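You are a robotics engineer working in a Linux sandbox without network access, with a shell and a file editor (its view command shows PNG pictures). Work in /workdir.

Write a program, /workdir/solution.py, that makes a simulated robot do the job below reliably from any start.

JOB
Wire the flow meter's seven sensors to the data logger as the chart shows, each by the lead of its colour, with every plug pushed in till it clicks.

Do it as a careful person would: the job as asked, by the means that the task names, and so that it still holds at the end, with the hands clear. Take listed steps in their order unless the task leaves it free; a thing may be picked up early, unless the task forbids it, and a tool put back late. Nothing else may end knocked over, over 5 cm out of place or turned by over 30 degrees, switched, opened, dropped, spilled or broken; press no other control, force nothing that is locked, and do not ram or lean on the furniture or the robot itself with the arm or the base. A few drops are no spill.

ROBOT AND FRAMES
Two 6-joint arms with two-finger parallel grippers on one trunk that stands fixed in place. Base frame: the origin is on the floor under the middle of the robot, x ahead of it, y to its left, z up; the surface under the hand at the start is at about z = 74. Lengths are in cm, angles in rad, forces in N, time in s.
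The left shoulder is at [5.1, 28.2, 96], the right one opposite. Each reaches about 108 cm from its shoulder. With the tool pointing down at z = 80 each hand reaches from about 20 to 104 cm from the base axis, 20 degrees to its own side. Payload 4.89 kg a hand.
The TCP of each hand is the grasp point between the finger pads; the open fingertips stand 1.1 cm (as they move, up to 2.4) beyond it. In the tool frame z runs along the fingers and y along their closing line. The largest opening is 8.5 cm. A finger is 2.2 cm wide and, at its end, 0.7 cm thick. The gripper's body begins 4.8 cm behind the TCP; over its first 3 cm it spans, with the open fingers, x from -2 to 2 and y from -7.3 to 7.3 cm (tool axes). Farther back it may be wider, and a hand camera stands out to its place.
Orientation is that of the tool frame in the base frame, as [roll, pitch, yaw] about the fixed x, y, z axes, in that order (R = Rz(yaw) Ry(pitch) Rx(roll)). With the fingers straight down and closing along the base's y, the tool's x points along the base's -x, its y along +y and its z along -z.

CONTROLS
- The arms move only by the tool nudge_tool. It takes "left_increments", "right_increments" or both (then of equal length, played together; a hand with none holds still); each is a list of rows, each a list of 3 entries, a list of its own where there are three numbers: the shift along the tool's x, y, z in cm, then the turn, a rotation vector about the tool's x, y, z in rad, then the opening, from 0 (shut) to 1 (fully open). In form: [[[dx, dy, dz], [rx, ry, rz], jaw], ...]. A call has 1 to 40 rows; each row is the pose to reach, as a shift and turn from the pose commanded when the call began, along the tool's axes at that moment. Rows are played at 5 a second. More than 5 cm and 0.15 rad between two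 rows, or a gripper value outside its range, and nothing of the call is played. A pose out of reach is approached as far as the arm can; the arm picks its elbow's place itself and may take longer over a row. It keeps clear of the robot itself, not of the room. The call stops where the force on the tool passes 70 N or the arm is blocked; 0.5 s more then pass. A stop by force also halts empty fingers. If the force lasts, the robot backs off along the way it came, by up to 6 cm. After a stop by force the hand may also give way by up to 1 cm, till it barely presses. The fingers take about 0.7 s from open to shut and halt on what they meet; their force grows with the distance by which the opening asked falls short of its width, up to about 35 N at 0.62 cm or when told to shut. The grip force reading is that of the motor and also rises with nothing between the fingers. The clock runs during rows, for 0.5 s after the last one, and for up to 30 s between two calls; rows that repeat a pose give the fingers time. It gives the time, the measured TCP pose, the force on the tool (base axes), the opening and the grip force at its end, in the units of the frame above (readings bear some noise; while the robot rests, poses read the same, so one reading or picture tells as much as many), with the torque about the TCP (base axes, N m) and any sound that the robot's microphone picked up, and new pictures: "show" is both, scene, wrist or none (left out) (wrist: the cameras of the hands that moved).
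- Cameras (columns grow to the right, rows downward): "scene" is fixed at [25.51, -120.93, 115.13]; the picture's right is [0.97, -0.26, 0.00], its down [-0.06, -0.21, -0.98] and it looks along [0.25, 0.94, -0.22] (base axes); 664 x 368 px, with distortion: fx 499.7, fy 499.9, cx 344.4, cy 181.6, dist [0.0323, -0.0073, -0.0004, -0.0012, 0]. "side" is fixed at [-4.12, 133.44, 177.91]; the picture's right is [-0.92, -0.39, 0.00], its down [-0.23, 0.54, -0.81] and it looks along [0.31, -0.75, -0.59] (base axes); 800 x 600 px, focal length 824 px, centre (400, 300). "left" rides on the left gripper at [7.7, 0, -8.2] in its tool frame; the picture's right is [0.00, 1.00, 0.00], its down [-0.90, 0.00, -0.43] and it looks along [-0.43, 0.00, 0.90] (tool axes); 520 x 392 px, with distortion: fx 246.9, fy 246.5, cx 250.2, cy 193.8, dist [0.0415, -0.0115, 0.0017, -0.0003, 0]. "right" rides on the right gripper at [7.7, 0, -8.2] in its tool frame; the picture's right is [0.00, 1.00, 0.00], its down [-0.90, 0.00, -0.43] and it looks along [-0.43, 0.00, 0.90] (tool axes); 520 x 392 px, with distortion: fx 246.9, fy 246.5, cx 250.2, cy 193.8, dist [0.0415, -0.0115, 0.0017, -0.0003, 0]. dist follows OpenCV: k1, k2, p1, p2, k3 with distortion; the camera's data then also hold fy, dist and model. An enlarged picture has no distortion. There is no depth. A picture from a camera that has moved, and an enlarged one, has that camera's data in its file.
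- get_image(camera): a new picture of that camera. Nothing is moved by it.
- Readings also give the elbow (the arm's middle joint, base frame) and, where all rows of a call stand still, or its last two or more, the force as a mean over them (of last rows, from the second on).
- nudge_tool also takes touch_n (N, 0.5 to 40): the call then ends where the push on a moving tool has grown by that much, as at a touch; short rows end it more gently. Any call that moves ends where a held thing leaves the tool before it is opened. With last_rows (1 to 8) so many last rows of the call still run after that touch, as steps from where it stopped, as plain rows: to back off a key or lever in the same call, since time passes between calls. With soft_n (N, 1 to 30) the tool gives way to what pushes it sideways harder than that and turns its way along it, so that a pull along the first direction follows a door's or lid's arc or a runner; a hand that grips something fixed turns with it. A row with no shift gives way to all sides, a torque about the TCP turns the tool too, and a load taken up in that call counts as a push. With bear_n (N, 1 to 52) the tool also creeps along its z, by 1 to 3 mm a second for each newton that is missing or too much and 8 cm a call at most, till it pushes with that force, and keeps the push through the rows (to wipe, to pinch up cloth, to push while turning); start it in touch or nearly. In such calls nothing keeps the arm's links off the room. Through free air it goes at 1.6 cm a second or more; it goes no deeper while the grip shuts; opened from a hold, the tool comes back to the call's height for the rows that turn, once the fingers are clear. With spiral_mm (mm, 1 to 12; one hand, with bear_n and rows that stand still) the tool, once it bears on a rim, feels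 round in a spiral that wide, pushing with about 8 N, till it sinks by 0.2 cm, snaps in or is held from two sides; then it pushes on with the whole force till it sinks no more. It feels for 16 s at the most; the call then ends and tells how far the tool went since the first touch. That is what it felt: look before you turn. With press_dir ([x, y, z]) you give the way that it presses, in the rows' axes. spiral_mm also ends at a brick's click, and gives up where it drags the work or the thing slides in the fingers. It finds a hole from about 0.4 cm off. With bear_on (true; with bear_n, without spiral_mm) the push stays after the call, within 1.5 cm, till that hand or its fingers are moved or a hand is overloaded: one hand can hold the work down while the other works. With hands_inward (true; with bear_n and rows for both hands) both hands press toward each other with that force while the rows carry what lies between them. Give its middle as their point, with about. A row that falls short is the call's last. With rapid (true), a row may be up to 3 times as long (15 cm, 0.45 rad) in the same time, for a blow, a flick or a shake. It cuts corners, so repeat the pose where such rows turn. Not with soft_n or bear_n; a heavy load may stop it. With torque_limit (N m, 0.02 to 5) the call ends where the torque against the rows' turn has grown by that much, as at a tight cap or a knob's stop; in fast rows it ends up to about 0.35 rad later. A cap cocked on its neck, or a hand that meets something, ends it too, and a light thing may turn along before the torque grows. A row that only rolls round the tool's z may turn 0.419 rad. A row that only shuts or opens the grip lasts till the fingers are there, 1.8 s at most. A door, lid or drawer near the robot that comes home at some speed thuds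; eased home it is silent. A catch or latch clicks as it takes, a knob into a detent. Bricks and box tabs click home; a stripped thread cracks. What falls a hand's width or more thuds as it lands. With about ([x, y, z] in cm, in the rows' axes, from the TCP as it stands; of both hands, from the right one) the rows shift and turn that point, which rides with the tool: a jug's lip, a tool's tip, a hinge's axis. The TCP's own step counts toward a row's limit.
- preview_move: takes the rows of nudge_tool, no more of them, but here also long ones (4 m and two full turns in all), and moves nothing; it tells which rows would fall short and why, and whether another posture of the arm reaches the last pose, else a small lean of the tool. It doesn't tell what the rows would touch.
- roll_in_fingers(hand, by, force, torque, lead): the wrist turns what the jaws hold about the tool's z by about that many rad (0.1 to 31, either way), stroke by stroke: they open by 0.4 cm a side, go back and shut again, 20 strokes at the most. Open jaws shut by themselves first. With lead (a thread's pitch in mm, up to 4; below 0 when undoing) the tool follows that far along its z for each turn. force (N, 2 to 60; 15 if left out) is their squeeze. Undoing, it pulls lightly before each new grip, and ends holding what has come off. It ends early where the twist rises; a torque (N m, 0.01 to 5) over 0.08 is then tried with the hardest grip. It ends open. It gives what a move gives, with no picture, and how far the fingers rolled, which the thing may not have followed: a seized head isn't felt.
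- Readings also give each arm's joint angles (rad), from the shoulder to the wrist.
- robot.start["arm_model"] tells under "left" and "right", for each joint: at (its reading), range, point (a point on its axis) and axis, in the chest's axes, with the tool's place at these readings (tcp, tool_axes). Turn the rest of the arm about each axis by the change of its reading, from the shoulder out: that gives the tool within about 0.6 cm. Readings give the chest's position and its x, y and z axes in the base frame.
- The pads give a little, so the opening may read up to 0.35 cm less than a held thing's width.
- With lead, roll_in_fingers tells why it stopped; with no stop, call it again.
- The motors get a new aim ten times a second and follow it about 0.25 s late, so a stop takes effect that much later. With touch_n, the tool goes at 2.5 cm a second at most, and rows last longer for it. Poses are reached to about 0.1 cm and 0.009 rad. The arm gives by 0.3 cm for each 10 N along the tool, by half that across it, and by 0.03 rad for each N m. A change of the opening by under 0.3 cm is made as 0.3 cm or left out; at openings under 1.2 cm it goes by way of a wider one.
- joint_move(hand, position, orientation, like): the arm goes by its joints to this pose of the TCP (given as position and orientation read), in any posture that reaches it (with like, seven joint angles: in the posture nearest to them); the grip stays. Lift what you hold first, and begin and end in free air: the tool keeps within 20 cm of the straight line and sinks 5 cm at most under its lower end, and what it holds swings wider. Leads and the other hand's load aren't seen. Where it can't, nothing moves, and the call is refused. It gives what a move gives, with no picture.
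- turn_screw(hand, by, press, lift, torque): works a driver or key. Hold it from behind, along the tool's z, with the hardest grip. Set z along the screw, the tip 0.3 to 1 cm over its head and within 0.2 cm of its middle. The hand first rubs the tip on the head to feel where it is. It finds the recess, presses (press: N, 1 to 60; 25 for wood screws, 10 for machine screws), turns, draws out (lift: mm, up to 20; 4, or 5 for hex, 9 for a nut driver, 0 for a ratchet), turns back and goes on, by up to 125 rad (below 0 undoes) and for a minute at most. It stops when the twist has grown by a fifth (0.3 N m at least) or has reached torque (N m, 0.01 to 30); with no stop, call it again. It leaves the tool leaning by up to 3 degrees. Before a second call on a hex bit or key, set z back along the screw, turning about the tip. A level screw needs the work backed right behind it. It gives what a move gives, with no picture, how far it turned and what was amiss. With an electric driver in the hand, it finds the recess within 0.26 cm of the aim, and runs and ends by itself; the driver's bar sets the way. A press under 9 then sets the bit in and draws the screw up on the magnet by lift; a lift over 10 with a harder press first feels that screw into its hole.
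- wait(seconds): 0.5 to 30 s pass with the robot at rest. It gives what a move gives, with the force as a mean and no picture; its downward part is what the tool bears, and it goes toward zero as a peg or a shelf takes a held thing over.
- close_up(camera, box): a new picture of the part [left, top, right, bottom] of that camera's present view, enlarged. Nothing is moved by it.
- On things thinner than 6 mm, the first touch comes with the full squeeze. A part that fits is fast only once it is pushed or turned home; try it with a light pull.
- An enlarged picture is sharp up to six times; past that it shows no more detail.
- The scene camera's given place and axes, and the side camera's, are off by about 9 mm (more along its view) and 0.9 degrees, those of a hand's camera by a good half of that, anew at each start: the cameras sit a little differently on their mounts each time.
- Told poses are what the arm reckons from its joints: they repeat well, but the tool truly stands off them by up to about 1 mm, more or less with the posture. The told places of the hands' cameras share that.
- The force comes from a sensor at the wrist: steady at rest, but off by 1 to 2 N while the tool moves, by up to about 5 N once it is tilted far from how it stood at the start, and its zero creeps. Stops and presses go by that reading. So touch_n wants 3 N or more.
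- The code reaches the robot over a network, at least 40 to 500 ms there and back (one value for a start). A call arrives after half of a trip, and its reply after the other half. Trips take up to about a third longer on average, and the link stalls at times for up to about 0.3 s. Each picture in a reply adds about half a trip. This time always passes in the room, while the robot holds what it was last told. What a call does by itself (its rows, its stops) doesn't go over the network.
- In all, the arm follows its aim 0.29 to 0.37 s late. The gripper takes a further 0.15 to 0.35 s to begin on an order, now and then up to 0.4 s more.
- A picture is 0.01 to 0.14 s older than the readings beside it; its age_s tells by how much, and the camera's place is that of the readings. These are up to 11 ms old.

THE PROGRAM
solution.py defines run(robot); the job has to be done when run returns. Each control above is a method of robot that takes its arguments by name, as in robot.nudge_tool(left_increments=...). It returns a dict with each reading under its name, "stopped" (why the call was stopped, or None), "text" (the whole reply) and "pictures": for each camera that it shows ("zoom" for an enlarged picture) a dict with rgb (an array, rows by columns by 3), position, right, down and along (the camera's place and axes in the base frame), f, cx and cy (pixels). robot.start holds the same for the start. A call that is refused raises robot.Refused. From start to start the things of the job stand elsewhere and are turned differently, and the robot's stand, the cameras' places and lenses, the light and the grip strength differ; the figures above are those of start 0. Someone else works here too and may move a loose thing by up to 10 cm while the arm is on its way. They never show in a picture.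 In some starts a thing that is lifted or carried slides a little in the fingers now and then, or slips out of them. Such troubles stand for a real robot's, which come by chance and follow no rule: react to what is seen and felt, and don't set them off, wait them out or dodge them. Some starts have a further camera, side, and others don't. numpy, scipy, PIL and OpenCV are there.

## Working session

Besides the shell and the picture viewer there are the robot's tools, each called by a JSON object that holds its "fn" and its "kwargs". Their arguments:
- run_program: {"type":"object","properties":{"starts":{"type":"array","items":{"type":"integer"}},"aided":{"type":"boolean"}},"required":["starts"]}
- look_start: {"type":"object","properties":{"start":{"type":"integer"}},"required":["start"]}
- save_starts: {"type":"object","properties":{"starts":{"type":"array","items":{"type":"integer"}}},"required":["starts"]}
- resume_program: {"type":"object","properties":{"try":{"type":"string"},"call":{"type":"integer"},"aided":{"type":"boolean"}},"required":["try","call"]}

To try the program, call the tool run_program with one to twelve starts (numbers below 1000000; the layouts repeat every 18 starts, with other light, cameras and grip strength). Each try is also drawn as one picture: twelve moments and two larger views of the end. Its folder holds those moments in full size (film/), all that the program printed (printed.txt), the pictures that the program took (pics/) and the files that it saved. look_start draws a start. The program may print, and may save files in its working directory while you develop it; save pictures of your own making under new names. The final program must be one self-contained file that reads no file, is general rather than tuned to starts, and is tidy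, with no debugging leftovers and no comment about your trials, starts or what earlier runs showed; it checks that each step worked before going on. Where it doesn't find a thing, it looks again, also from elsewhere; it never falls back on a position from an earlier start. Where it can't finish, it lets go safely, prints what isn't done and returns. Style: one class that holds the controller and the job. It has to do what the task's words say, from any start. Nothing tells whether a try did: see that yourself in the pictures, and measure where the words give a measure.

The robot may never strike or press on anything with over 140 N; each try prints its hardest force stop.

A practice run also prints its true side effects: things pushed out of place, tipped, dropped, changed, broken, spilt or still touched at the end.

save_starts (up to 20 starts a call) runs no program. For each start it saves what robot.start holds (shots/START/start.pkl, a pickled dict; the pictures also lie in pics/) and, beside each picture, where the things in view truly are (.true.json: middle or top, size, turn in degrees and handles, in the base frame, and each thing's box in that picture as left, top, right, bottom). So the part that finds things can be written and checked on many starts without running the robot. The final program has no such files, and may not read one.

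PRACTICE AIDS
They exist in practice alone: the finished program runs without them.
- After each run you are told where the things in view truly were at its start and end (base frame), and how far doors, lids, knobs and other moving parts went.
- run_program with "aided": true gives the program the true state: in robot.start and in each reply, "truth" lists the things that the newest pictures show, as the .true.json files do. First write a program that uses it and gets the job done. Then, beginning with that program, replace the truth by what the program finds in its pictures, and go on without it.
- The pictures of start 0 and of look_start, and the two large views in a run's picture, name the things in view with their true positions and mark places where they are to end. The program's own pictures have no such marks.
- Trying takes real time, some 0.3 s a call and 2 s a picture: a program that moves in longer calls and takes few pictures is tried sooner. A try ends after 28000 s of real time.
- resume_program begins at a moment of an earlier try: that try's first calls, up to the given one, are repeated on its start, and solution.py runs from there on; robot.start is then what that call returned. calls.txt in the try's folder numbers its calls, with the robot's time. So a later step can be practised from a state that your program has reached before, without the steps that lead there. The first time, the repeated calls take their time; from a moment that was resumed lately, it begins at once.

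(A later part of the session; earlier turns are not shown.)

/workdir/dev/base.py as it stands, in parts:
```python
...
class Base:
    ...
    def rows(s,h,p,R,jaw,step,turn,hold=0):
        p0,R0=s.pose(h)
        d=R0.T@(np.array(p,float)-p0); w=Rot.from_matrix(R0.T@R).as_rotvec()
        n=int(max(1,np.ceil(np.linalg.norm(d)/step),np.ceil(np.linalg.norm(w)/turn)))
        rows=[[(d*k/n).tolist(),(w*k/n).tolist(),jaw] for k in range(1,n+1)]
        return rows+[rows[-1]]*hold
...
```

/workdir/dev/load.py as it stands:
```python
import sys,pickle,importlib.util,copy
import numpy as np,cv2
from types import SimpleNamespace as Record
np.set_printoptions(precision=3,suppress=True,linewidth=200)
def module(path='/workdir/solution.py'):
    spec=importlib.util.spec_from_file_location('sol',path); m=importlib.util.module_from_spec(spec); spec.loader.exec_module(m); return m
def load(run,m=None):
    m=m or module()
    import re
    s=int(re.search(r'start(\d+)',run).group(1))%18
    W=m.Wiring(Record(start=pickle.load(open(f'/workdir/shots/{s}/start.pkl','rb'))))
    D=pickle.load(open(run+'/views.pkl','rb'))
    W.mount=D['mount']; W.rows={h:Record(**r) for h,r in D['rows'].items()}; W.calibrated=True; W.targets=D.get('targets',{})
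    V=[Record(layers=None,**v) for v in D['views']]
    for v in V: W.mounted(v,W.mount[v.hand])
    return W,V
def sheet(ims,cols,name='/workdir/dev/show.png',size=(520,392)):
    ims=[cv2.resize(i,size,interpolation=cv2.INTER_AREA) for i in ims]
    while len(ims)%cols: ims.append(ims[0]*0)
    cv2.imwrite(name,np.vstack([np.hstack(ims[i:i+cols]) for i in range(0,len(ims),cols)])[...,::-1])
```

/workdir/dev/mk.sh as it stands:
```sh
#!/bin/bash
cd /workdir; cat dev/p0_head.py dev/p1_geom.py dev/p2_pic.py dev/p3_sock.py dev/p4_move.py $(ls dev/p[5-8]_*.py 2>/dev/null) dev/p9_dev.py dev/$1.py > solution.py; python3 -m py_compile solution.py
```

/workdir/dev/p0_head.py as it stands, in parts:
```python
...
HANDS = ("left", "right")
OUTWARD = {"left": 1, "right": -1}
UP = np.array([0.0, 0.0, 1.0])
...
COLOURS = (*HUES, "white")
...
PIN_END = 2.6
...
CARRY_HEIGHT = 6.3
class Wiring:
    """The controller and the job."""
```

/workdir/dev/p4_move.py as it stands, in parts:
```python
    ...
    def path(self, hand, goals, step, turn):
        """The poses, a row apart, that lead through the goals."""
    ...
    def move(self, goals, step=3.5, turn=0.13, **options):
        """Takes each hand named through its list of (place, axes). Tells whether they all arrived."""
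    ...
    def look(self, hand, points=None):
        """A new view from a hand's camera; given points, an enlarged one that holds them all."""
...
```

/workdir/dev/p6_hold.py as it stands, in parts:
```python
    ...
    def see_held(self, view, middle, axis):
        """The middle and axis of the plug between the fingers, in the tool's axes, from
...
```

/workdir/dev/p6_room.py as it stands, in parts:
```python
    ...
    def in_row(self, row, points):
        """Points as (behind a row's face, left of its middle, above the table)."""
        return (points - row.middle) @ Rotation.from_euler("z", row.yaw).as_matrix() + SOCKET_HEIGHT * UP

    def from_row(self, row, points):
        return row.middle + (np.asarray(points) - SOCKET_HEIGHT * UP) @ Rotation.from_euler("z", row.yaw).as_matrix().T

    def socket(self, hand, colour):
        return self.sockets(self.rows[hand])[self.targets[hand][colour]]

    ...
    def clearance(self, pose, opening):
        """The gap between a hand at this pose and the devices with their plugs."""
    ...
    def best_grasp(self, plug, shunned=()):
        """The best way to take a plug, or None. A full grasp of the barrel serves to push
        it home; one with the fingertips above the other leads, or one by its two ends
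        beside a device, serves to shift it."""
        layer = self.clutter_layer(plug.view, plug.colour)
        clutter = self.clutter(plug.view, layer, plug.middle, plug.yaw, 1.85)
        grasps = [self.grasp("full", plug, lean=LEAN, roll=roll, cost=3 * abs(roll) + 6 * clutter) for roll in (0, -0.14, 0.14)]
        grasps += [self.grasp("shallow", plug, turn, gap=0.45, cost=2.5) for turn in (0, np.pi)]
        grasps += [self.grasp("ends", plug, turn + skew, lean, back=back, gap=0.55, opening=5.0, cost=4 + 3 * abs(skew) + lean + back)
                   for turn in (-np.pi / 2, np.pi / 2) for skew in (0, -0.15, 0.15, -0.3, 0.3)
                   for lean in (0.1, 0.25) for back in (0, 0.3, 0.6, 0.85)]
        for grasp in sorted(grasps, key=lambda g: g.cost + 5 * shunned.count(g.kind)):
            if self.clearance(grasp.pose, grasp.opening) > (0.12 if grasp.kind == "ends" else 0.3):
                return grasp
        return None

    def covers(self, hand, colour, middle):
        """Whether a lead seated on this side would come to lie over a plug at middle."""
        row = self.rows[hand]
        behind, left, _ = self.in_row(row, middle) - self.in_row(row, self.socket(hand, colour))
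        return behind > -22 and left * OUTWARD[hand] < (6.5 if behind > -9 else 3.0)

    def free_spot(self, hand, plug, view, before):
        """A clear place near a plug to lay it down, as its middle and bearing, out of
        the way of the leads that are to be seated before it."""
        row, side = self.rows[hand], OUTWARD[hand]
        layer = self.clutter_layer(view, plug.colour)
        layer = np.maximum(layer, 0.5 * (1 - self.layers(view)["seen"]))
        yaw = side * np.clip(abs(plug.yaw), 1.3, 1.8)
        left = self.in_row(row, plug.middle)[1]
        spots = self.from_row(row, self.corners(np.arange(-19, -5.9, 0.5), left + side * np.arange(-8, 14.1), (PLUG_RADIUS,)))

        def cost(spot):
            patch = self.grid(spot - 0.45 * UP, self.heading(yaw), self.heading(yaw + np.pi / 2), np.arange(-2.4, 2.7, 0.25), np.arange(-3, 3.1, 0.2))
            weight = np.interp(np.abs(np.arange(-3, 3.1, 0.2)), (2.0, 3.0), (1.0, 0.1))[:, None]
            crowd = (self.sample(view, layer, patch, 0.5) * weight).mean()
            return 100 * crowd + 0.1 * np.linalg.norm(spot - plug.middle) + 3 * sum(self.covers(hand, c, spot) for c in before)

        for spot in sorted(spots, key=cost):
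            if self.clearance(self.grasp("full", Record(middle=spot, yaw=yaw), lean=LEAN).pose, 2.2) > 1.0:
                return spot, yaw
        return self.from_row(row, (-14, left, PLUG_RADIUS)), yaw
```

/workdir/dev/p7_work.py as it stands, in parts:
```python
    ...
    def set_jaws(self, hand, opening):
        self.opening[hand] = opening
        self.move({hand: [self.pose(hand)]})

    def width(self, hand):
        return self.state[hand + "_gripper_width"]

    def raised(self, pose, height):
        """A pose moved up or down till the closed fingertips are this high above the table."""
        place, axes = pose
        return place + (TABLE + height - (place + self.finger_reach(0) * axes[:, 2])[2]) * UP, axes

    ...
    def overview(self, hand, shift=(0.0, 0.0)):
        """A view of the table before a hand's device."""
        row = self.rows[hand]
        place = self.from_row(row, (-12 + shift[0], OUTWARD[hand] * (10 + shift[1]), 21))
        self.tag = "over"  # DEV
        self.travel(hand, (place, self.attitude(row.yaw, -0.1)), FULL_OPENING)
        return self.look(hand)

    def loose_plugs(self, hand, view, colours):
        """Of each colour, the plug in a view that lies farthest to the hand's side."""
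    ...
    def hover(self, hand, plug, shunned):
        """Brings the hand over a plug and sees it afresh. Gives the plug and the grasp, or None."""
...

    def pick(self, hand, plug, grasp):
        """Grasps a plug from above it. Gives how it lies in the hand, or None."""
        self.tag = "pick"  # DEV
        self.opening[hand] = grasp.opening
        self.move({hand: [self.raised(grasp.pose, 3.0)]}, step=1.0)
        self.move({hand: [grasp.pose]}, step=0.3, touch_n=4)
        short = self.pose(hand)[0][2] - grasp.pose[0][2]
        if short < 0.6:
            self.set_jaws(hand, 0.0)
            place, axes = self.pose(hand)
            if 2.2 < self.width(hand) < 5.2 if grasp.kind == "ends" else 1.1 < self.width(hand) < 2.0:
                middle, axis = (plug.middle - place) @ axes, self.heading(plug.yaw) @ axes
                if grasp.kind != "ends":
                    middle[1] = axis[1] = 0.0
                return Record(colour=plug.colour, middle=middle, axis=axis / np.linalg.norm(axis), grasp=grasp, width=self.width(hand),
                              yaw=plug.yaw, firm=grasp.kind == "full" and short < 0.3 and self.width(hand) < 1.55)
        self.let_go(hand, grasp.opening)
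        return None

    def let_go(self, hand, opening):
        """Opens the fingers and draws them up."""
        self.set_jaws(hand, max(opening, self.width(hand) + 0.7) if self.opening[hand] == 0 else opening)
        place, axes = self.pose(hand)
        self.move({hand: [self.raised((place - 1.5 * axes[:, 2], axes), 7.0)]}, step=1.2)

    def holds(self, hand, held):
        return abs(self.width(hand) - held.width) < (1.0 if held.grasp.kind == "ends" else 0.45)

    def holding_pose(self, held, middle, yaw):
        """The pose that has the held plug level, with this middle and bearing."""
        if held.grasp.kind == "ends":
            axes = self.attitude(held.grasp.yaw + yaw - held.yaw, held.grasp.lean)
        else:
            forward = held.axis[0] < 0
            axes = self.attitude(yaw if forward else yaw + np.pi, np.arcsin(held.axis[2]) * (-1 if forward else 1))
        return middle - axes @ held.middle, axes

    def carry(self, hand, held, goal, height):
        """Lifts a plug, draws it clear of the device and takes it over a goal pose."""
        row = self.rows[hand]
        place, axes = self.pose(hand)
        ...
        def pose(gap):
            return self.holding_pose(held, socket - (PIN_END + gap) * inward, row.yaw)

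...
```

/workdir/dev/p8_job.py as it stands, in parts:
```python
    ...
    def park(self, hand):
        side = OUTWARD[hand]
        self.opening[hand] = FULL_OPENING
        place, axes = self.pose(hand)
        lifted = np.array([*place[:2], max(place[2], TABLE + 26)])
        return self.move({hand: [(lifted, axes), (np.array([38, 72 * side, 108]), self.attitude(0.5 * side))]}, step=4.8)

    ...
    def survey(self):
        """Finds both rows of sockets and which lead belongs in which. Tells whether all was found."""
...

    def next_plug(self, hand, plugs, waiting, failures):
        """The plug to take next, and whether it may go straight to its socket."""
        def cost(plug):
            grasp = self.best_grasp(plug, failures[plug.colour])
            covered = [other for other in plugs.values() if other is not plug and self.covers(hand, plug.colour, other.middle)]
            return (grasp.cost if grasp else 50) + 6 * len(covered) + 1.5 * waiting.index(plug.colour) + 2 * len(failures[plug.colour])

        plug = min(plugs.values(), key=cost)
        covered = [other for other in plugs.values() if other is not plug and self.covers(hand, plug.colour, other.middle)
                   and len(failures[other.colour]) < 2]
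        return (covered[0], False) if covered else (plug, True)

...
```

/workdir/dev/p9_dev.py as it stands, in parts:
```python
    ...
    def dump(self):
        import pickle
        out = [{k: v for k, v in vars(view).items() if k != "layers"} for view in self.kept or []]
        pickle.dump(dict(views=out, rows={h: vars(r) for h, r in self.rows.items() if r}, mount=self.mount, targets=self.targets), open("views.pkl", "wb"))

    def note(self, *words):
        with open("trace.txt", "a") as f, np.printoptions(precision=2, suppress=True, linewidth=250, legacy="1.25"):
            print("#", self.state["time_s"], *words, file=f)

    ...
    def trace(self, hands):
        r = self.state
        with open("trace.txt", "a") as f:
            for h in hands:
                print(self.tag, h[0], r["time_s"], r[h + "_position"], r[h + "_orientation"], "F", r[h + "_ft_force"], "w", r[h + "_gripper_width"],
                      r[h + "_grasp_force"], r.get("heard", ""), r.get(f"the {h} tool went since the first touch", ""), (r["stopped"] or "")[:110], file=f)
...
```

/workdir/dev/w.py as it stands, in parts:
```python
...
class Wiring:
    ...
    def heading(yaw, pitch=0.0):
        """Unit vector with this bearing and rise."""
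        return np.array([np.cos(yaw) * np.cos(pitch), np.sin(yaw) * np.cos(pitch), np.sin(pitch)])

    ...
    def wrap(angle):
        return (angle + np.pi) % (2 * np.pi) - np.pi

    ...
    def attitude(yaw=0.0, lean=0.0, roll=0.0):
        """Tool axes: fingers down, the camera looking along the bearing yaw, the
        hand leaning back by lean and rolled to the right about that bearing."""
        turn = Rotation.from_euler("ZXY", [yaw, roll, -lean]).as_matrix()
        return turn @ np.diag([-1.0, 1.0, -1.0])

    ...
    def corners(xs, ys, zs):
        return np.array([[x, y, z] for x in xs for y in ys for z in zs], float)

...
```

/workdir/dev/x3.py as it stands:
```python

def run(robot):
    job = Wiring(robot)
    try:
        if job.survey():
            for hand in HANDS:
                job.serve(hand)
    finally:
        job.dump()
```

```bash
cd /workdir/dev; df -h /workdir | tail -1; rm -f ../runs/008_start*/views.pkl.bak; python3 - <<'E'
s=open('p7_work.py').read()
a=s.index('    def pick(')
s=s[:a]+'''    def pick(self, hand, plug, grasp):
        """Grasps a plug from above it. Gives how it lies in the hand, or None."""
        self.tag = "pick"  # DEV
        self.opening[hand] = grasp.opening
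        self.move({hand: [self.raised(grasp.pose, 3.0)]}, step=1.2)
        self.move({hand: [grasp.pose]}, step=0.3, touch_n=4)
        if self.pose(hand)[0][2] - grasp.pose[0][2] < 0.7:
            self.set_jaws(hand, 0.0)
            place, axes = self.pose(hand)
            narrowest, widest = (2.2, 5.2) if grasp.kind == "ends" else (1.1, 2.0)
            if narrowest < self.width(hand) < widest:
                middle, axis = (plug.middle - place) @ axes, self.heading(plug.yaw) @ axes
                if grasp.kind != "ends":
                    middle[1] = axis[1] = 0.0
                return Record(colour=plug.colour, middle=middle, axis=axis / np.linalg.norm(axis), grasp=grasp,
                              turn=self.wrap(grasp.yaw - plug.yaw), width=self.width(hand))
        self.let_go(hand, grasp.opening)
        return None

    def let_go(self, hand, opening):
        """Opens the fingers and draws them up."""
        self.set_jaws(hand, max(opening, self.width(hand) + 0.7) if self.opening[hand] == 0 else opening)
        place, axes = self.pose(hand)
        self.move({hand: [self.raised((place - 1.5 * axes[:, 2], axes), 7.0)]}, step=1.2)

    def holds(self, hand, held):
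        return abs(self.width(hand) - held.width) < (1.0 if held.grasp.kind == "ends" else 0.45)

    def check_hold(self, hand, held):
        """Measures anew how the plug lies in the fingers. Tells whether it is fit to be pushed."""
        place, axes = self.pose(hand)
        view = self.look(hand, place + (held.middle + self.corners((-3, 3), (-2, 2), (-1, 1))) @ axes.T)
        middle, axis, clarity = self.see_held(view, held.middle, held.axis)
        self.note("held", held.colour, held.middle, held.axis, "->", middle, axis, round(clarity, 2))  # DEV
        if clarity < 0.6:
            return False
        held.middle, held.axis = middle, axis
        return abs(middle[0]) < 0.9 and middle[2] < 2.45 and -0.05 < axis[2] < 0.5

    def carry(self, hand, held, route):
        """Takes a held plug along a route, stopping at any tug. Tells whether it got there."""
        return self.move({hand: route}, step=0.5, touch_n=12) and self.holds(hand, held)

    def lifting(self, hand, height):
        """A route that lifts a plug and draws it clear of the device."""
        row = self.rows[hand]
        place, axes = self.pose(hand)
        away = self.heading(row.yaw) * min(0.0, -5.5 - self.in_row(row, place)[0])
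        return [(place + 0.1 * away + UP, axes), self.raised((place + 0.5 * away, axes), min(height, CARRY_HEIGHT)),
                self.raised((place + away, axes), min(height, CARRY_HEIGHT))]

    def shift(self, hand, held, spot, yaw):
        """Lays the held plug down at a spot with this bearing, or else where the hand is stopped."""
        self.tag = "shift"  # DEV
        axes = self.attitude(yaw + held.turn, held.grasp.lean)
        goal = spot - axes @ held.middle, axes
        for height in (2.5, CARRY_HEIGHT):
            route = [*self.lifting(hand, height), self.raised(goal, height)]
            if min(self.clearance(step, held.width) for step in self.path(hand, route, 1.0, 0.2)[3:]) > 0.3:
                break
        self.carry(hand, held, route)
        self.move({hand: [self.raised(self.pose(hand), 0.6)]}, step=0.4, touch_n=4)
        self.let_go(hand, held.grasp.opening)

    def facing_socket(self, hand, held, gap):
        """The pose that has the held plug in line with its socket, the pin a gap before it."""
        row = self.rows[hand]
        axes = self.attitude(row.yaw, np.arcsin(held.axis[2]))
        return self.socket(hand, held.colour) - gap * self.heading(row.yaw) - axes @ (held.middle + PIN_END * held.axis), axes

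    def bring(self, hand, held):
        """Carries a plug to its socket. It goes by the device's face, so that the slack of
        its lead does not push other leads toward the table's edge."""
        self.tag = "carry"  # DEV
        row = self.rows[hand]
        route = self.lifting(hand, CARRY_HEIGHT)
        place, axes = route[-1]
        behind, left, _ = self.in_row(row, place)
        aside = np.clip(left - self.in_row(row, self.socket(hand, held.colour))[1], -3, 3)
        if behind < -7:
            route.append(self.raised((self.from_row(row, (-6, left - aside, 0)), axes), CARRY_HEIGHT + 3))
        route += [self.raised(self.facing_socket(hand, held, 2.5), CARRY_HEIGHT), self.facing_socket(hand, held, 1.5)]
        return self.carry(hand, held, route)

    def push(self, hand, force, spiral=None):
        """Bears on the socket with the held plug, feeling for the hole if a spiral is given."""
        options = {"spiral_mm": spiral} if spiral else {}
        self.state = self.robot.nudge_tool(**{hand + "_increments": [[[0, 0, 0], [0, 0, 0], 0.0]] * (5 if spiral else 15)}, bear_n=force,
                                           press_dir=(self.heading(self.rows[hand].yaw) @ self.pose(hand)[1]).tolist(), **options)
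        self.trace([hand])  # DEV

    def clicked(self):
        return "snap" in str(self.state.get("heard"))

    def depth(self, hand, held):
        """How far the held plug's pin is in behind the device's face."""
        place, axes = self.pose(hand)
        return self.in_row(self.rows[hand], place + axes @ (held.middle + PIN_END * held.axis))[0]

    def seat(self, hand, held):
        """Pushes the plug, held before its socket, home and lets go. Tells whether it clicked."""
        for spiral in (5, 8):
            self.tag = "held"  # DEV
            if not (self.holds(hand, held) and self.check_hold(hand, held)):
                break
            if self.clearance(self.facing_socket(hand, held, -0.75), held.width) < 0.0:
                self.note("no room")  # DEV
                break
            self.tag = "push"  # DEV
            self.move({hand: [self.facing_socket(hand, held, 0.7)]}, step=0.4, touch_n=8)
            self.move({hand: [self.facing_socket(hand, held, -0.9)]}, step=0.15, touch_n=4)
            self.note("touch", round(self.depth(hand, held), 2))  # DEV
            if not self.clicked():
                self.push(hand, 32, spiral)
            if not self.clicked() and self.depth(hand, held) > 0.2:
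                self.push(hand, 50)
            self.note("pushed", held.colour, round(self.depth(hand, held), 2), self.clicked())  # DEV
            if self.clicked():
                self.seated[hand].add(held.colour)
                self.let_go(hand, 2.3)
                return True
            self.tag = "miss"; self.look(hand, self.pose(hand)[0] + (held.middle + self.corners((-3, 3), (-2, 2), (-1, 1))) @ self.pose(hand)[1].T)  # DEV
            place, axes = self.pose(hand)
            self.move({hand: [(place - 2.0 * self.heading(self.rows[hand].yaw), axes)]}, step=0.4)
        return False
'''
s=s.replace("OUTWARD[hand] * (10 + shift[1])","OUTWARD[hand] * (6 + shift[1])")
open('p7_work.py','w').write(s)

s=open('p6_room.py').read()
s=s.replace('''        grasps += [self.grasp("shallow", plug, turn, gap=0.45, cost=2.5) for turn in (0, np.pi)]
''','''        grasps += [self.grasp("shallow", plug, lean=0.08, gap=0.45, cost=2.0), self.grasp("reversed", plug, np.pi, gap=0.45, cost=3.5)]
''')
s=s.replace("gap=0.55, opening=5.0","gap=0.8, opening=5.0")
s=s.replace('''        yaw = side * np.clip(abs(plug.yaw), 1.3, 1.8)
''','''        yaw = side * np.clip(side * plug.yaw if abs(plug.yaw) < 2 else 2, 0.0, 1.7)
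''')
open('p6_room.py','w').write(s)

s=open('p8_job.py').read()
a=s.index('    def next_plug(')
s=s[:a]+'''    def next_plug(self, hand, plugs, waiting, tried):
        """The plug to take next, and whether it may go straight to its socket."""
        def covered(plug):
            return [other for other in plugs.values() if other is not plug and len(tried[other.colour]) < 2
                    and self.covers(hand, plug.colour, other.middle)]

        def cost(plug):
            grasp = self.best_grasp(plug, tried[plug.colour])
            return (0.5 * grasp.cost if grasp else 50) + 6 * len(covered(plug)) + 1.5 * waiting.index(plug.colour) + len(tried[plug.colour]) ** 2 / 4

        plug = min(plugs.values(), key=cost)
        return (covered(plug)[0], False) if covered(plug) else (plug, True)

    def serve(self, hand):
        """Seats all the plugs of a hand's side, from the inner sockets outward."""
        order = sorted(COLOURS, key=lambda colour: -OUTWARD[hand] * self.targets[hand][colour])
        tried = {colour: [] for colour in COLOURS}
        for _ in range(12):
            waiting = [colour for colour in order if colour not in self.seated[hand]]
            if not waiting or sum(k != "shifted" for t in tried.values() for k in t) > 2:  # DEV
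                break  # DEV
            view = self.overview(hand)
            plugs = self.loose_plugs(hand, view, waiting)
            self.note("plugs", hand, [(c[0], self.in_row(self.rows[hand], p.middle)[:2].round(1).tolist(), round(p.yaw, 1)) for c, p in plugs.items()])  # DEV
            if not plugs:
                break
            plug, straight = self.next_plug(hand, plugs, waiting, tried)
            colour = plug.colour
            found = self.hover(hand, plug, tried[colour])
            self.note("take", colour, straight, found and (found[1].kind, round(found[1].cost, 2)))  # DEV
            if not found:
                tried[colour].append("unseen")
                print(hand[0] + colour[0] + "?", end=" ")  # DEV
                continue
            plug, grasp = found
            held = self.pick(hand, plug, grasp)
            if held is None:
                tried[colour].append(grasp.kind)
                print(hand[0] + colour[0] + grasp.kind[0] + "0", end=" ")  # DEV
                continue
            if straight and grasp.kind in ("full", "shallow") and held.width < 1.55:
                if self.bring(hand, held) and self.seat(hand, held):
                    print(hand[0] + colour[0] + grasp.kind[0] + "+", end=" ")  # DEV
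                    continue
                tried[colour].append("seat")
                place, axes = self.pose(hand)
                plug = Record(colour=colour, middle=place + axes @ held.middle, yaw=np.arctan2(*(axes @ held.axis)[1::-1]))
            else:
                tried[colour].append("shifted")
            print(hand[0] + colour[0] + grasp.kind[0] + ("-" if tried[colour][-1] == "seat" else ">"), end=" ")  # DEV
            if self.holds(hand, held):
                spot, yaw = self.free_spot(hand, plug, view, [] if straight else waiting[:waiting.index(colour)])
                self.note("shift", colour, self.in_row(self.rows[hand], spot), yaw, held.width)  # DEV
                self.shift(hand, held, spot, yaw)
            else:
                self.let_go(hand, 2.3)
        self.overview(hand)  # DEV
        self.park(hand)
'''
open('p8_job.py','w').write(s)
open('x3.py','w').write('''

def run(robot):
    job = Wiring(robot)
    try:
        if job.survey():
            for hand in HANDS:
                job.serve(hand)
                if len(job.seated[hand]) < 6:
                    break
    finally:
        job.dump()
''')
E
./mk.sh x3; cat > fake.py <<'E'
# dry run of the control flow's geometry on a recorded state
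from load import *
m=module(); W,V=load('/workdir/runs/008_start1',m)
v=[v for v in V if v.tag=='over'][0]
P=W.loose_plugs('left',v,m.COLOURS)
for c,p in P.items():
    g=W.best_grasp(p); place,axes=g.pose
    mid,ax=(p.middle-place)@axes,W.heading(p.yaw)@axes
    h=Record(colour=c,middle=mid,axis=ax)
    if g.kind!='ends':
        f=W.facing_socket('left',h,-0.75); print(c,g.kind,mid,ax,f[0],f[1][:,2],f[1]@ax,W.clearance(f,1.4))
W.targets['left']=W.targets['left']
for lean in (0,0.04,0.08,0.17):
    h=Record(colour='red',middle=np.array([0,0,2.1]),axis=np.array([-np.cos(lean),0,np.sin(lean)]))
    print(lean,W.clearance(W.facing_socket('right',h,-0.75),1.4))
E
python3 fake.py
```

```text
/dev/vda        252G  2.5G   79G   3% /
purple full [-0.078  0.     1.993] [-0.986  0.     0.169] [60.257  4.003 79.549] [ 0.169  0.    -0.986] [ 1.     0.001 -0.   ] 0.7668772637780743
orange full [-0.078 -0.     1.993] [-0.986 -0.     0.169] [60.264 -0.497 79.549] [ 0.169  0.    -0.986] [ 1.     0.001 -0.   ] 0.7668772637780767
green full [-0.078  0.     1.993] [-0.986 -0.     0.169] [60.244 13.002 79.549] [ 0.169  0.    -0.986] [ 1.     0.001 -0.   ] 0.7668772637780772
white full [-0.078  0.     1.993] [-0.986  0.     0.169] [60.251  8.503 79.549] [ 0.169  0.    -0.986] [ 1.     0.001 -0.   ] 0.7668772637780796
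yellow full [-0.078 -0.     1.993] [-0.986  0.     0.169] [60.231 22.001 79.549] [ 0.169  0.    -0.986] [1.    0.001 0.   ] 0.7668772637780789
0 0.32826086956520745
0.04 0.5156697180608039
0.08 0.7052132103655577
0.17 0.7076634416046312
```

{"fn": "run_program", "kwargs": {"starts": [0,1,5,13], "aided": true}}

```text
start 0: the program ran to its end; ended at 462 s after 207 calls; force stops 0; side effects: none; picture: runs/009_start0/film.png
truly, at the start (base frame, cm): red lead middle [45.5, -1.7, 74.2]; red plug middle [45.6, 30.3, 74.7], turned 180.0 degrees; red plug middle [45.3, -33.7, 74.7], turned 0.0 degrees; yellow lead middle [54.3, 7.6, 74.2]; yellow plug middle [54.8, 39.5, 74.7], turned 179.0 degrees; yellow plug middle [53.9, -24.4, 74.7], turned -1.0 degrees; blue lead middle [62.8, -6.4, 74.2]; blue plug middle [63.5, 25.6, 74.7], turned 179.0 degrees; blue plug middle [62.1, -38.4, 74.7], turned -1.0 degrees; green lead middle [52.0, 0.7, 74.2]; green plug middle [52.0, 32.7, 74.7], turned -180.0 degrees; green plug middle [52.1, -31.3, 74.7], turned 0.0 degrees; white lead middle [60.8, 7.0, 74.2]; white plug middle [60.8, 39.0, 74.7], turned 180.0 degrees; white plug middle [60.8, -25.0, 74.7], turned 0.0 degrees; purple lead middle [50.4, 8.6, 74.2]
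truly, at the end (base frame, cm): red lead middle [53.1, 14.2, 75.3]; red plug middle [66.0, 36.5, 77.6], turned 92.0 degrees; red plug middle [65.8, -4.7, 77.7], turned 82.0 degrees; yellow lead middle [54.0, 7.5, 74.7]; yellow plug middle [65.9, 32.0, 77.6], turned 89.0 degrees; yellow plug middle [53.8, -24.0, 74.7], turned 3.0 degrees; blue lead middle [61.5, -1.3, 74.7]; blue plug middle [65.9, 27.4, 77.6], turned 94.0 degrees; blue plug middle [61.6, -33.3, 74.7], turned 0.0 degrees; green lead middle [52.5, 1.1, 74.9]; green plug middle [65.9, 23.0, 77.6], turned 88.0 degrees; green plug middle [52.2, -30.0, 74.7], turned 0.0 degrees; white lead middle [55.9, -4.4, 74.8]; white plug middle [65.9, 18.5, 77.6], turned 91.0 degrees; white plug middle [60.1, -35.1, 74.8], turned 0.0 degrees; purple lead middle [50.2, 3.2, 74.9]
lof+ lpf+ lwf+ lbf> lgf+ lrf> lbf+ lyf+ lrf+ rbe0 rrs+ rbe> rws0 rwr0

start 1: the program ran to its end; ended at 655 s after 273 calls; force stops 0; side effects: none; picture: runs/009_start1/film.png
truly, at the start (base frame, cm): red lead middle [39.0, -20.4, 74.2]; red plug middle [40.2, 11.5, 74.7], turned 180.0 degrees; red plug middle [39.9, -52.1, 74.7], turned 5.0 degrees; yellow lead middle [61.1, 1.2, 74.2]; yellow plug middle [60.0, 33.2, 74.7], turned -175.0 degrees; yellow plug middle [61.7, -30.7, 74.7], turned 2.0 degrees; blue lead middle [60.0, -7.5, 74.2]; blue plug middle [58.7, 24.5, 74.7], turned -177.0 degrees; blue plug middle [60.8, -39.4, 74.7], turned 1.0 degrees; green lead middle [48.1, -7.3, 74.2]; green plug middle [47.7, 24.7, 74.7], turned -179.0 degrees; green plug middle [48.5, -39.3, 74.7], turned 0.0 degrees; white lead middle [55.4, -1.4, 74.2]; white plug middle [55.3, 30.6, 74.7], turned -180.0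 degrees; white plug middle [55.5, -33.4, 74.7], turned 0.0 degrees; purple lead middle [42.3, -12.6, 74.2]
truly, at the end (base frame, cm): red lead middle [47.6, 5.8, 75.6]; red plug middle [61.0, 26.5, 77.6], turned 91.0 degrees; red plug middle [60.9, -14.7, 77.7], turned 83.0 degrees; yellow lead middle [58.7, 3.2, 74.7]; yellow plug middle [59.7, 34.7, 74.7], turned -178.0 degrees; yellow plug middle [61.0, -22.5, 77.6], turned 90.0 degrees; blue lead middle [56.1, -3.2, 75.6]; blue plug middle [60.8, 17.5, 77.6], turned 92.0 degrees; blue plug middle [61.0, -10.9, 77.6], turned 92.0 degrees; green lead middle [47.9, -8.6, 75.5]; green plug middle [60.9, 13.0, 77.6], turned 92.0 degrees; green plug middle [60.9, -30.3, 77.7], turned 85.0 degrees; white lead middle [51.3, -4.8, 75.2]; white plug middle [60.9, 8.5, 77.6], turned 92.0 degrees; white plug middle [61.0, -18.7, 77.6], turned 88.0 degrees; purple lead middle [48.2, -16.4, 75.5]
lof+ lpf+ lwf+ lgf+ lbe> lbf+ lrf+ rbe> rbf+ rrs+ rws+ rye> ryf+ rof- rgf+ rpf+

start 5: the program ran to its end; ended at 618 s after 253 calls; force stops 0; side effects: none; picture: runs/009_start5/film.png
truly, at the start (base frame, cm): red lead middle [56.6, -8.6, 74.2]; red plug middle [55.0, 23.2, 74.7], turned -168.0 degrees; red plug middle [56.1, -40.6, 74.7], turned -1.0 degrees; yellow lead middle [63.7, 4.7, 74.2]; yellow plug middle [63.4, 36.6, 74.7], turned -179.0 degrees; yellow plug middle [64.1, -27.3, 74.7], turned 0.0 degrees; blue lead middle [74.2, -7.7, 74.2]; blue plug middle [72.9, 24.3, 74.7], turned -178.0 degrees; blue plug middle [75.6, -39.6, 74.7], turned 2.0 degrees; green lead middle [62.1, -4.7, 74.2]; green plug middle [62.1, 27.3, 74.7], turned 180.0 degrees; green plug middle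 [62.0, -36.7, 74.7], turned -1.0 degrees; white lead middle [70.4, 2.1, 74.2]; white plug middle [70.6, 34.1, 74.7], turned 179.0 degrees; white plug middle [70.1, -29.9, 74.7], turned -1.0 degrees; purple lead middle [58.1, -1.8, 74.2]
truly, at the end (base frame, cm): red lead middle [62.6, 10.8, 75.5]; red plug middle [76.0, 31.5, 77.6], turned 91.0 degrees; red plug middle [75.9, -9.7, 77.6], turned 86.0 degrees; yellow lead middle [64.3, 3.9, 75.1]; yellow plug middle [75.9, 27.0, 77.6], turned 93.0 degrees; yellow plug middle [76.0, -17.5, 77.6], turned 91.0 degrees; blue lead middle [70.4, 1.7, 75.3]; blue plug middle [75.9, 22.5, 77.6], turned 94.0 degrees; blue plug middle [75.9, -5.9, 77.6], turned 90.0 degrees; green lead middle [63.5, -3.8, 75.2]; green plug middle [75.9, 18.0, 77.6], turned 92.0 degrees; green plug middle [75.9, -25.3, 77.6], turned 87.0 degrees; white lead middle [65.8, -3.4, 75.5]; white plug middle [76.0, 13.5, 77.6], turned 90.0 degrees; white plug middle [75.9, -13.6, 77.6], turned 91.0 degrees; purple lead middle [63.6, -12.1, 75.1]
lof+ lpf+ lwf+ lbf+ lgs+ lyf+ lrf+ rbe> rbf+ rrs+ rws+ ryf+ rof+ rgf+ rpf+

start 13: the program ran to its end; ended at 566 s after 236 calls; force stops 0; side effects: none; picture: runs/009_start13/film.png
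truly, at the start (base frame, cm): red lead middle [46.8, -17.6, 74.2]; red plug middle [47.1, 14.3, 74.7], turned 179.0 degrees; red plug middle [46.4, -49.6, 74.7], turned -1.0 degrees; yellow lead middle [56.8, -0.5, 74.3]; yellow plug middle [55.8, 31.2, 74.7], turned 178.0 degrees; yellow plug middle [65.9, -30.3, 74.8], turned 26.0 degrees; blue lead middle [64.2, -10.3, 74.2]; blue plug middle [64.6, 21.7, 74.7], turned 179.0 degrees; blue plug middle [63.9, -42.2, 74.7], turned -1.0 degrees; green lead middle [53.2, -17.2, 74.2]; green plug middle [52.3, 14.8, 74.7], turned -178.0 degrees; green plug middle [54.7, -49.1, 74.7], turned 2.0 degrees; white lead middle [61.3, -1.4, 74.2]; white plug middle [62.7, 30.5, 74.7], turned 177.0 degrees; white plug middle [59.8, -33.4, 74.7], turned -3.0 degrees; purple lead middle [48.2, -1.3, 74.2]
truly, at the end (base frame, cm): red lead middle [52.7, 5.7, 75.3]; red plug middle [66.0, 26.5, 77.6], turned 91.0 degrees; red plug middle [65.9, -14.7, 77.7], turned 87.0 degrees; yellow lead middle [57.6, -1.7, 74.8]; yellow plug middle [65.9, 22.0, 77.6], turned 91.0 degrees; yellow plug middle [66.4, -31.1, 74.7], turned 15.0 degrees; blue lead middle [60.6, -3.7, 75.2]; blue plug middle [65.9, 17.5, 77.6], turned 93.0 degrees; blue plug middle [65.9, -10.8, 77.7], turned 84.0 degrees; green lead middle [55.2, -12.9, 74.7]; green plug middle [65.8, 13.0, 77.6], turned 91.0 degrees; green plug middle [53.8, -44.6, 74.7], turned -2.0 degrees; white lead middle [58.6, -7.6, 75.5]; white plug middle [65.9, 8.6, 77.6], turned 92.0 degrees; white plug middle [65.4, -18.6, 77.8], turned 80.0 degrees; purple lead middle [52.4, -8.8, 74.9]
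lof+ lpf+ lwf+ lrf> lgs+ lbe> lbf+ lyf+ lrf+ rrf+ rbe> rbf+ rws- rye0 rye0
```

```bash
cd /workdir/runs; grep -h "^# .*\(pushed\|touch\)" 009_start*/trace.txt | awk '{if($3=="touch")t=$4; else printf "%s:%s/%s%s ", substr($4,1,1),t,$5,($6=="True"?"":"!")}'; echo; echo; awk '/plugs right/{f=1} f' 009_start0/trace.txt | grep -v "^over\|^hover\|^carry" | cut -c1-190 | head -50; cd ../dev; cat > ov.py <<'E'
from load import *
# ov.py run_start[:tag[:indices]] ...
ims=[]
for a in sys.argv[2:]:
    r,tag,idx=(a.split(':')+['',''])[:3]
    W,V=load(f'/workdir/runs/{r}')
    O=[v for v in V if v.tag in (tag or 'over').split('+')]
    if idx.startswith('t'):
        lo,hi=map(float,idx[1:].split('-')); O=[v for v in O if lo<=v.time<=hi]
    elif idx: O=[O[int(k)] for k in idx.split(',')]
    for v in O:
        im=v.rgb[::-1,::-1].copy(); cv2.putText(im,f'{r[9:]} {v.tag} t{v.time:.0f}',(5,20),0,0.6,(255,255,0),2); ims.append(im)
n=int(sys.argv[1]); w=min(520,1760//n)
sheet(ims,n,size=(w,w*392//520))
E
python3 ov.py 4 009_start0::2,9,10,-1 009_start1::2,7,8,-1 009_start13::2,9,10,-1
```

```text
o:-0.05/0.82 p:-0.14/0.78 w:-0.07/0.88 g:-0.03/0.85 b:-0.0/0.87 y:-0.0/0.88 r:0.0/1.4 r:-0.06/0.75 o:-0.17/1.08 p:-0.12/1.04 w:-0.15/0.89 g:-0.06/1.02 b:0.05/0.81 r:-0.04/1.15 b:-0.2/1.02 r:0.08/0.79 w:0.07/0.86 y:0.25/1.01 o:0.03/0.88! o:0.4/0.61! g:-0.08/0.93 p:0.02/0.97 o:-0.09/0.81 p:-0.09/0.86 w:-0.07/0.93 g:-0.05/0.83 b:-0.02/0.9 y:0.31/0.88 r:-0.07/1.56 r:0.28/0.85 b:-0.17/0.79 w:-0.11/0.72! o:-0.18/0.69 p:-0.18/0.72 w:-0.1/1.42 b:-0.1/0.87 g:0.13/0.83 y:-0.11/0.8 r:-0.06/1.5 b:-0.03/0.86 r:-0.02/0.96 w:-0.08/0.91 y:-0.04/1.29 o:-0.08/0.93 g:-0.13/0.81 p:-0.11/1.54 

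# 355.0 plugs right [('r', [-22.4, -5.0], -1.7), ('p', [-17.8, -8.7], -1.1), ('y', [-13.7, -9.2], -1.5), ('w', [-6.6, -13.4], -1.6), ('b', [-4.8, -14.7], -1.5), ('g', [-15.4, -15.2], -1.5), 
# 358.3 take blue True ('ends', 4.1)
pick r 359.9 [62.35, -29.2, 79.46] [3.14, 0.103, -2.979] F [-0.1, -0.1, 0.5] w 5.04 0.0   
pick r 362.4 [62.38, -29.2, 77.49] [3.138, 0.103, -2.99] F [-0.1, 0.0, 1.6] w 5.04 0.1   stopped in row 8 (right hand): the force on the tool changed by as much as was asked; the commanded p
pick r 363.9 [62.42, -29.13, 77.8] [3.14, 0.101, -2.99] F [-0.2, 2.4, 6.1] w 0.0 18.6   
pick r 365.8 [62.43, -29.15, 77.79] [3.14, 0.101, -2.99] F [-0.4, -0.2, 0.0] w 5.04 0.1   
pick r 367.5 [62.24, -29.23, 83.11] [3.14, 0.101, -2.99] F [-0.5, -0.2, 0.2] w 5.04 0.0   
# 369.2 plugs right [('r', [-22.4, -5.0], -1.7), ('p', [-17.8, -8.7], -1.1), ('y', [-13.8, -9.2], -1.5), ('b', [-4.7, -14.6], -1.5), ('w', [-6.1, -15.2], -1.6), ('g', [-15.4, -15.2], -1.5), 
# 373.5 take red True ('shallow', 2.0)
pick r 375.1 [45.02, -19.37, 79.44] [3.14, 0.081, 1.438] F [-0.5, -0.2, 0.8] w 2.23 0.2   
pick r 377.6 [44.97, -19.33, 77.01] [3.14, 0.081, 1.438] F [0.3, -0.7, 0.3] w 2.23 0.0   
pick r 378.9 [44.97, -19.32, 77.02] [3.14, 0.081, 1.438] F [0.1, -0.6, 0.5] w 1.4 35.4   
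# 396.3 held red [-0.05  0.    2.28] [-1.    0.    0.08] -> [ 0.11 -0.03  2.32] [-1.   -0.    0.08] 0.94
push r 398.1 [64.08, -4.75, 79.84] [-3.138, 0.079, -3.138] F [-0.7, -0.4, 0.1] w 1.4 34.9   
push r 399.9 [64.69, -4.71, 79.9] [-3.138, 0.079, -3.138] F [0.4, -0.7, 0.3] w 1.4 35.0   stopped in row 6 (right hand): the force on the tool changed by as much as was asked; the commanded 
# 399.9 touch -0.06
push r 405.8 [65.88, -4.73, 80.07] [3.136, -0.071, -3.141] F [-3.1, 0.6, -1.9] w 1.4 34.4 snap [0.99, -0.03, 0.15] stopped in row 5 (right hand): it sank and bears again, or is held from two
# 405.8 pushed red 0.75 True
push r 407.1 [65.89, -4.71, 80.06] [3.136, -0.07, -3.141] F [-1.8, 0.3, 0.8] w 2.29 0.1   
push r 408.4 [66.08, -4.78, 83.46] [3.136, -0.071, -3.141] F [-0.2, 0.1, -0.3] w 2.29 0.0   
# 410.6 plugs right [('p', [-16.3, -6.0], -1.8), ('y', [-13.8, -9.2], -1.5), ('b', [-4.7, -14.7], -1.5), ('w', [-6.1, -15.2], -1.6), ('g', [-15.4, -15.2], -1.6), ('o', [-10.1, -23.5], -1.7)]
# 413.0 take blue True ('ends', 4.1)
pick r 414.6 [62.5, -29.12, 79.45] [3.136, 0.105, -2.967] F [0.0, -0.2, 0.5] w 5.0 0.0   
pick r 416.9 [62.58, -29.18, 77.33] [-3.14, 0.101, -2.967] F [0.1, -0.1, 0.7] w 5.0 0.1   
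pick r 418.4 [62.6, -29.19, 77.38] [-3.14, 0.101, -2.967] F [-0.6, -0.4, 0.8] w 3.08 34.7   
# 418.4 shift blue [ -6.   -22.61   0.75] -1.3943720799670158 3.08
shift r 423.5 [61.35, -35.11, 78.95] [3.128, 0.103, -2.965] F [0.0, 7.9, -0.2] w 3.08 34.9   stopped in row 22 (right hand): the force on the tool changed by as much as was asked; the comman
shift r 425.4 [61.41, -34.98, 77.43] [3.131, 0.096, -2.964] F [-0.1, 6.5, 0.8] w 3.08 34.9   stopped in row 5 (right hand): the force on the tool changed by as much as was asked; the command
shift r 427.2 [61.43, -35.04, 77.39] [3.133, 0.094, -2.964] F [-0.1, 0.5, 0.2] w 5.04 0.0   
shift r 429.1 [61.25, -35.38, 83.48] [-3.14, 0.099, -2.962] F [0.2, -0.3, -0.2] w 5.0 0.0   
# 431.0 plugs right [('p', [-16.3, -6.0], -1.7), ('y', [-13.7, -9.2], -1.5), ('g', [-15.3, -15.2], -1.6), ('b', [-6.0, -18.5], -1.5), ('w', [-7.3, -20.3], -1.6), ('o', [-10.0, -23.5], -1.8)]
# 435.1 take white True ('shallow', 2.0)
pick r 436.6 [60.06, -34.65, 79.48] [3.138, 0.082, 1.485] F [-0.1, -0.1, 0.9] w 2.16 0.1   
pick r 438.9 [60.06, -34.65, 77.83] [3.138, 0.082, 1.487] F [-0.3, -0.1, 1.4] w 2.16 0.0   stopped in row 8 (right hand): the force on the tool changed by as much as was asked; the commanded
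pick r 439.8 [60.06, -34.65, 77.83] [3.14, 0.082, 1.487] F [-0.1, -0.5, 1.0] w 2.16 0.1   
pick r 441.6 [60.07, -34.46, 83.41] [3.138, 0.082, 1.487] F [0.1, -0.3, -0.4] w 2.16 0.0   
# 444.9 plugs right [('p', [-16.3, -6.0], -1.8), ('y', [-13.7, -9.2], -1.5), ('g', [-15.4, -15.2], -1.6), ('b', [-6.0, -18.5], -1.5), ('w', [-7.3, -20.3], -1.6), ('o', [-10.1, -23.5], -1.7)]
# 448.9 take white True ('reversed', 3.5)
pick r 450.5 [59.95, -34.46, 79.48] [-3.14, 0.002, -1.548] F [0.1, 0.0, 0.6] w 2.2 0.2   
pick r 452.8 [59.95, -34.47, 77.72] [3.14, -0.007, -1.559] F [0.3, 0.0, 0.9] w 2.2 0.0   stopped in row 8 (right hand): the force on the tool changed by as much as was asked; the commanded p
pick r 453.7 [59.96, -34.47, 77.72] [3.14, -0.007, -1.559] F [-0.1, 0.1, 0.7] w 2.2 0.0   
pick r 455.4 [59.95, -34.5, 83.42] [3.141, -0.007, -1.559] F [-0.5, -0.5, -0.4] w 2.2 0.1   
```

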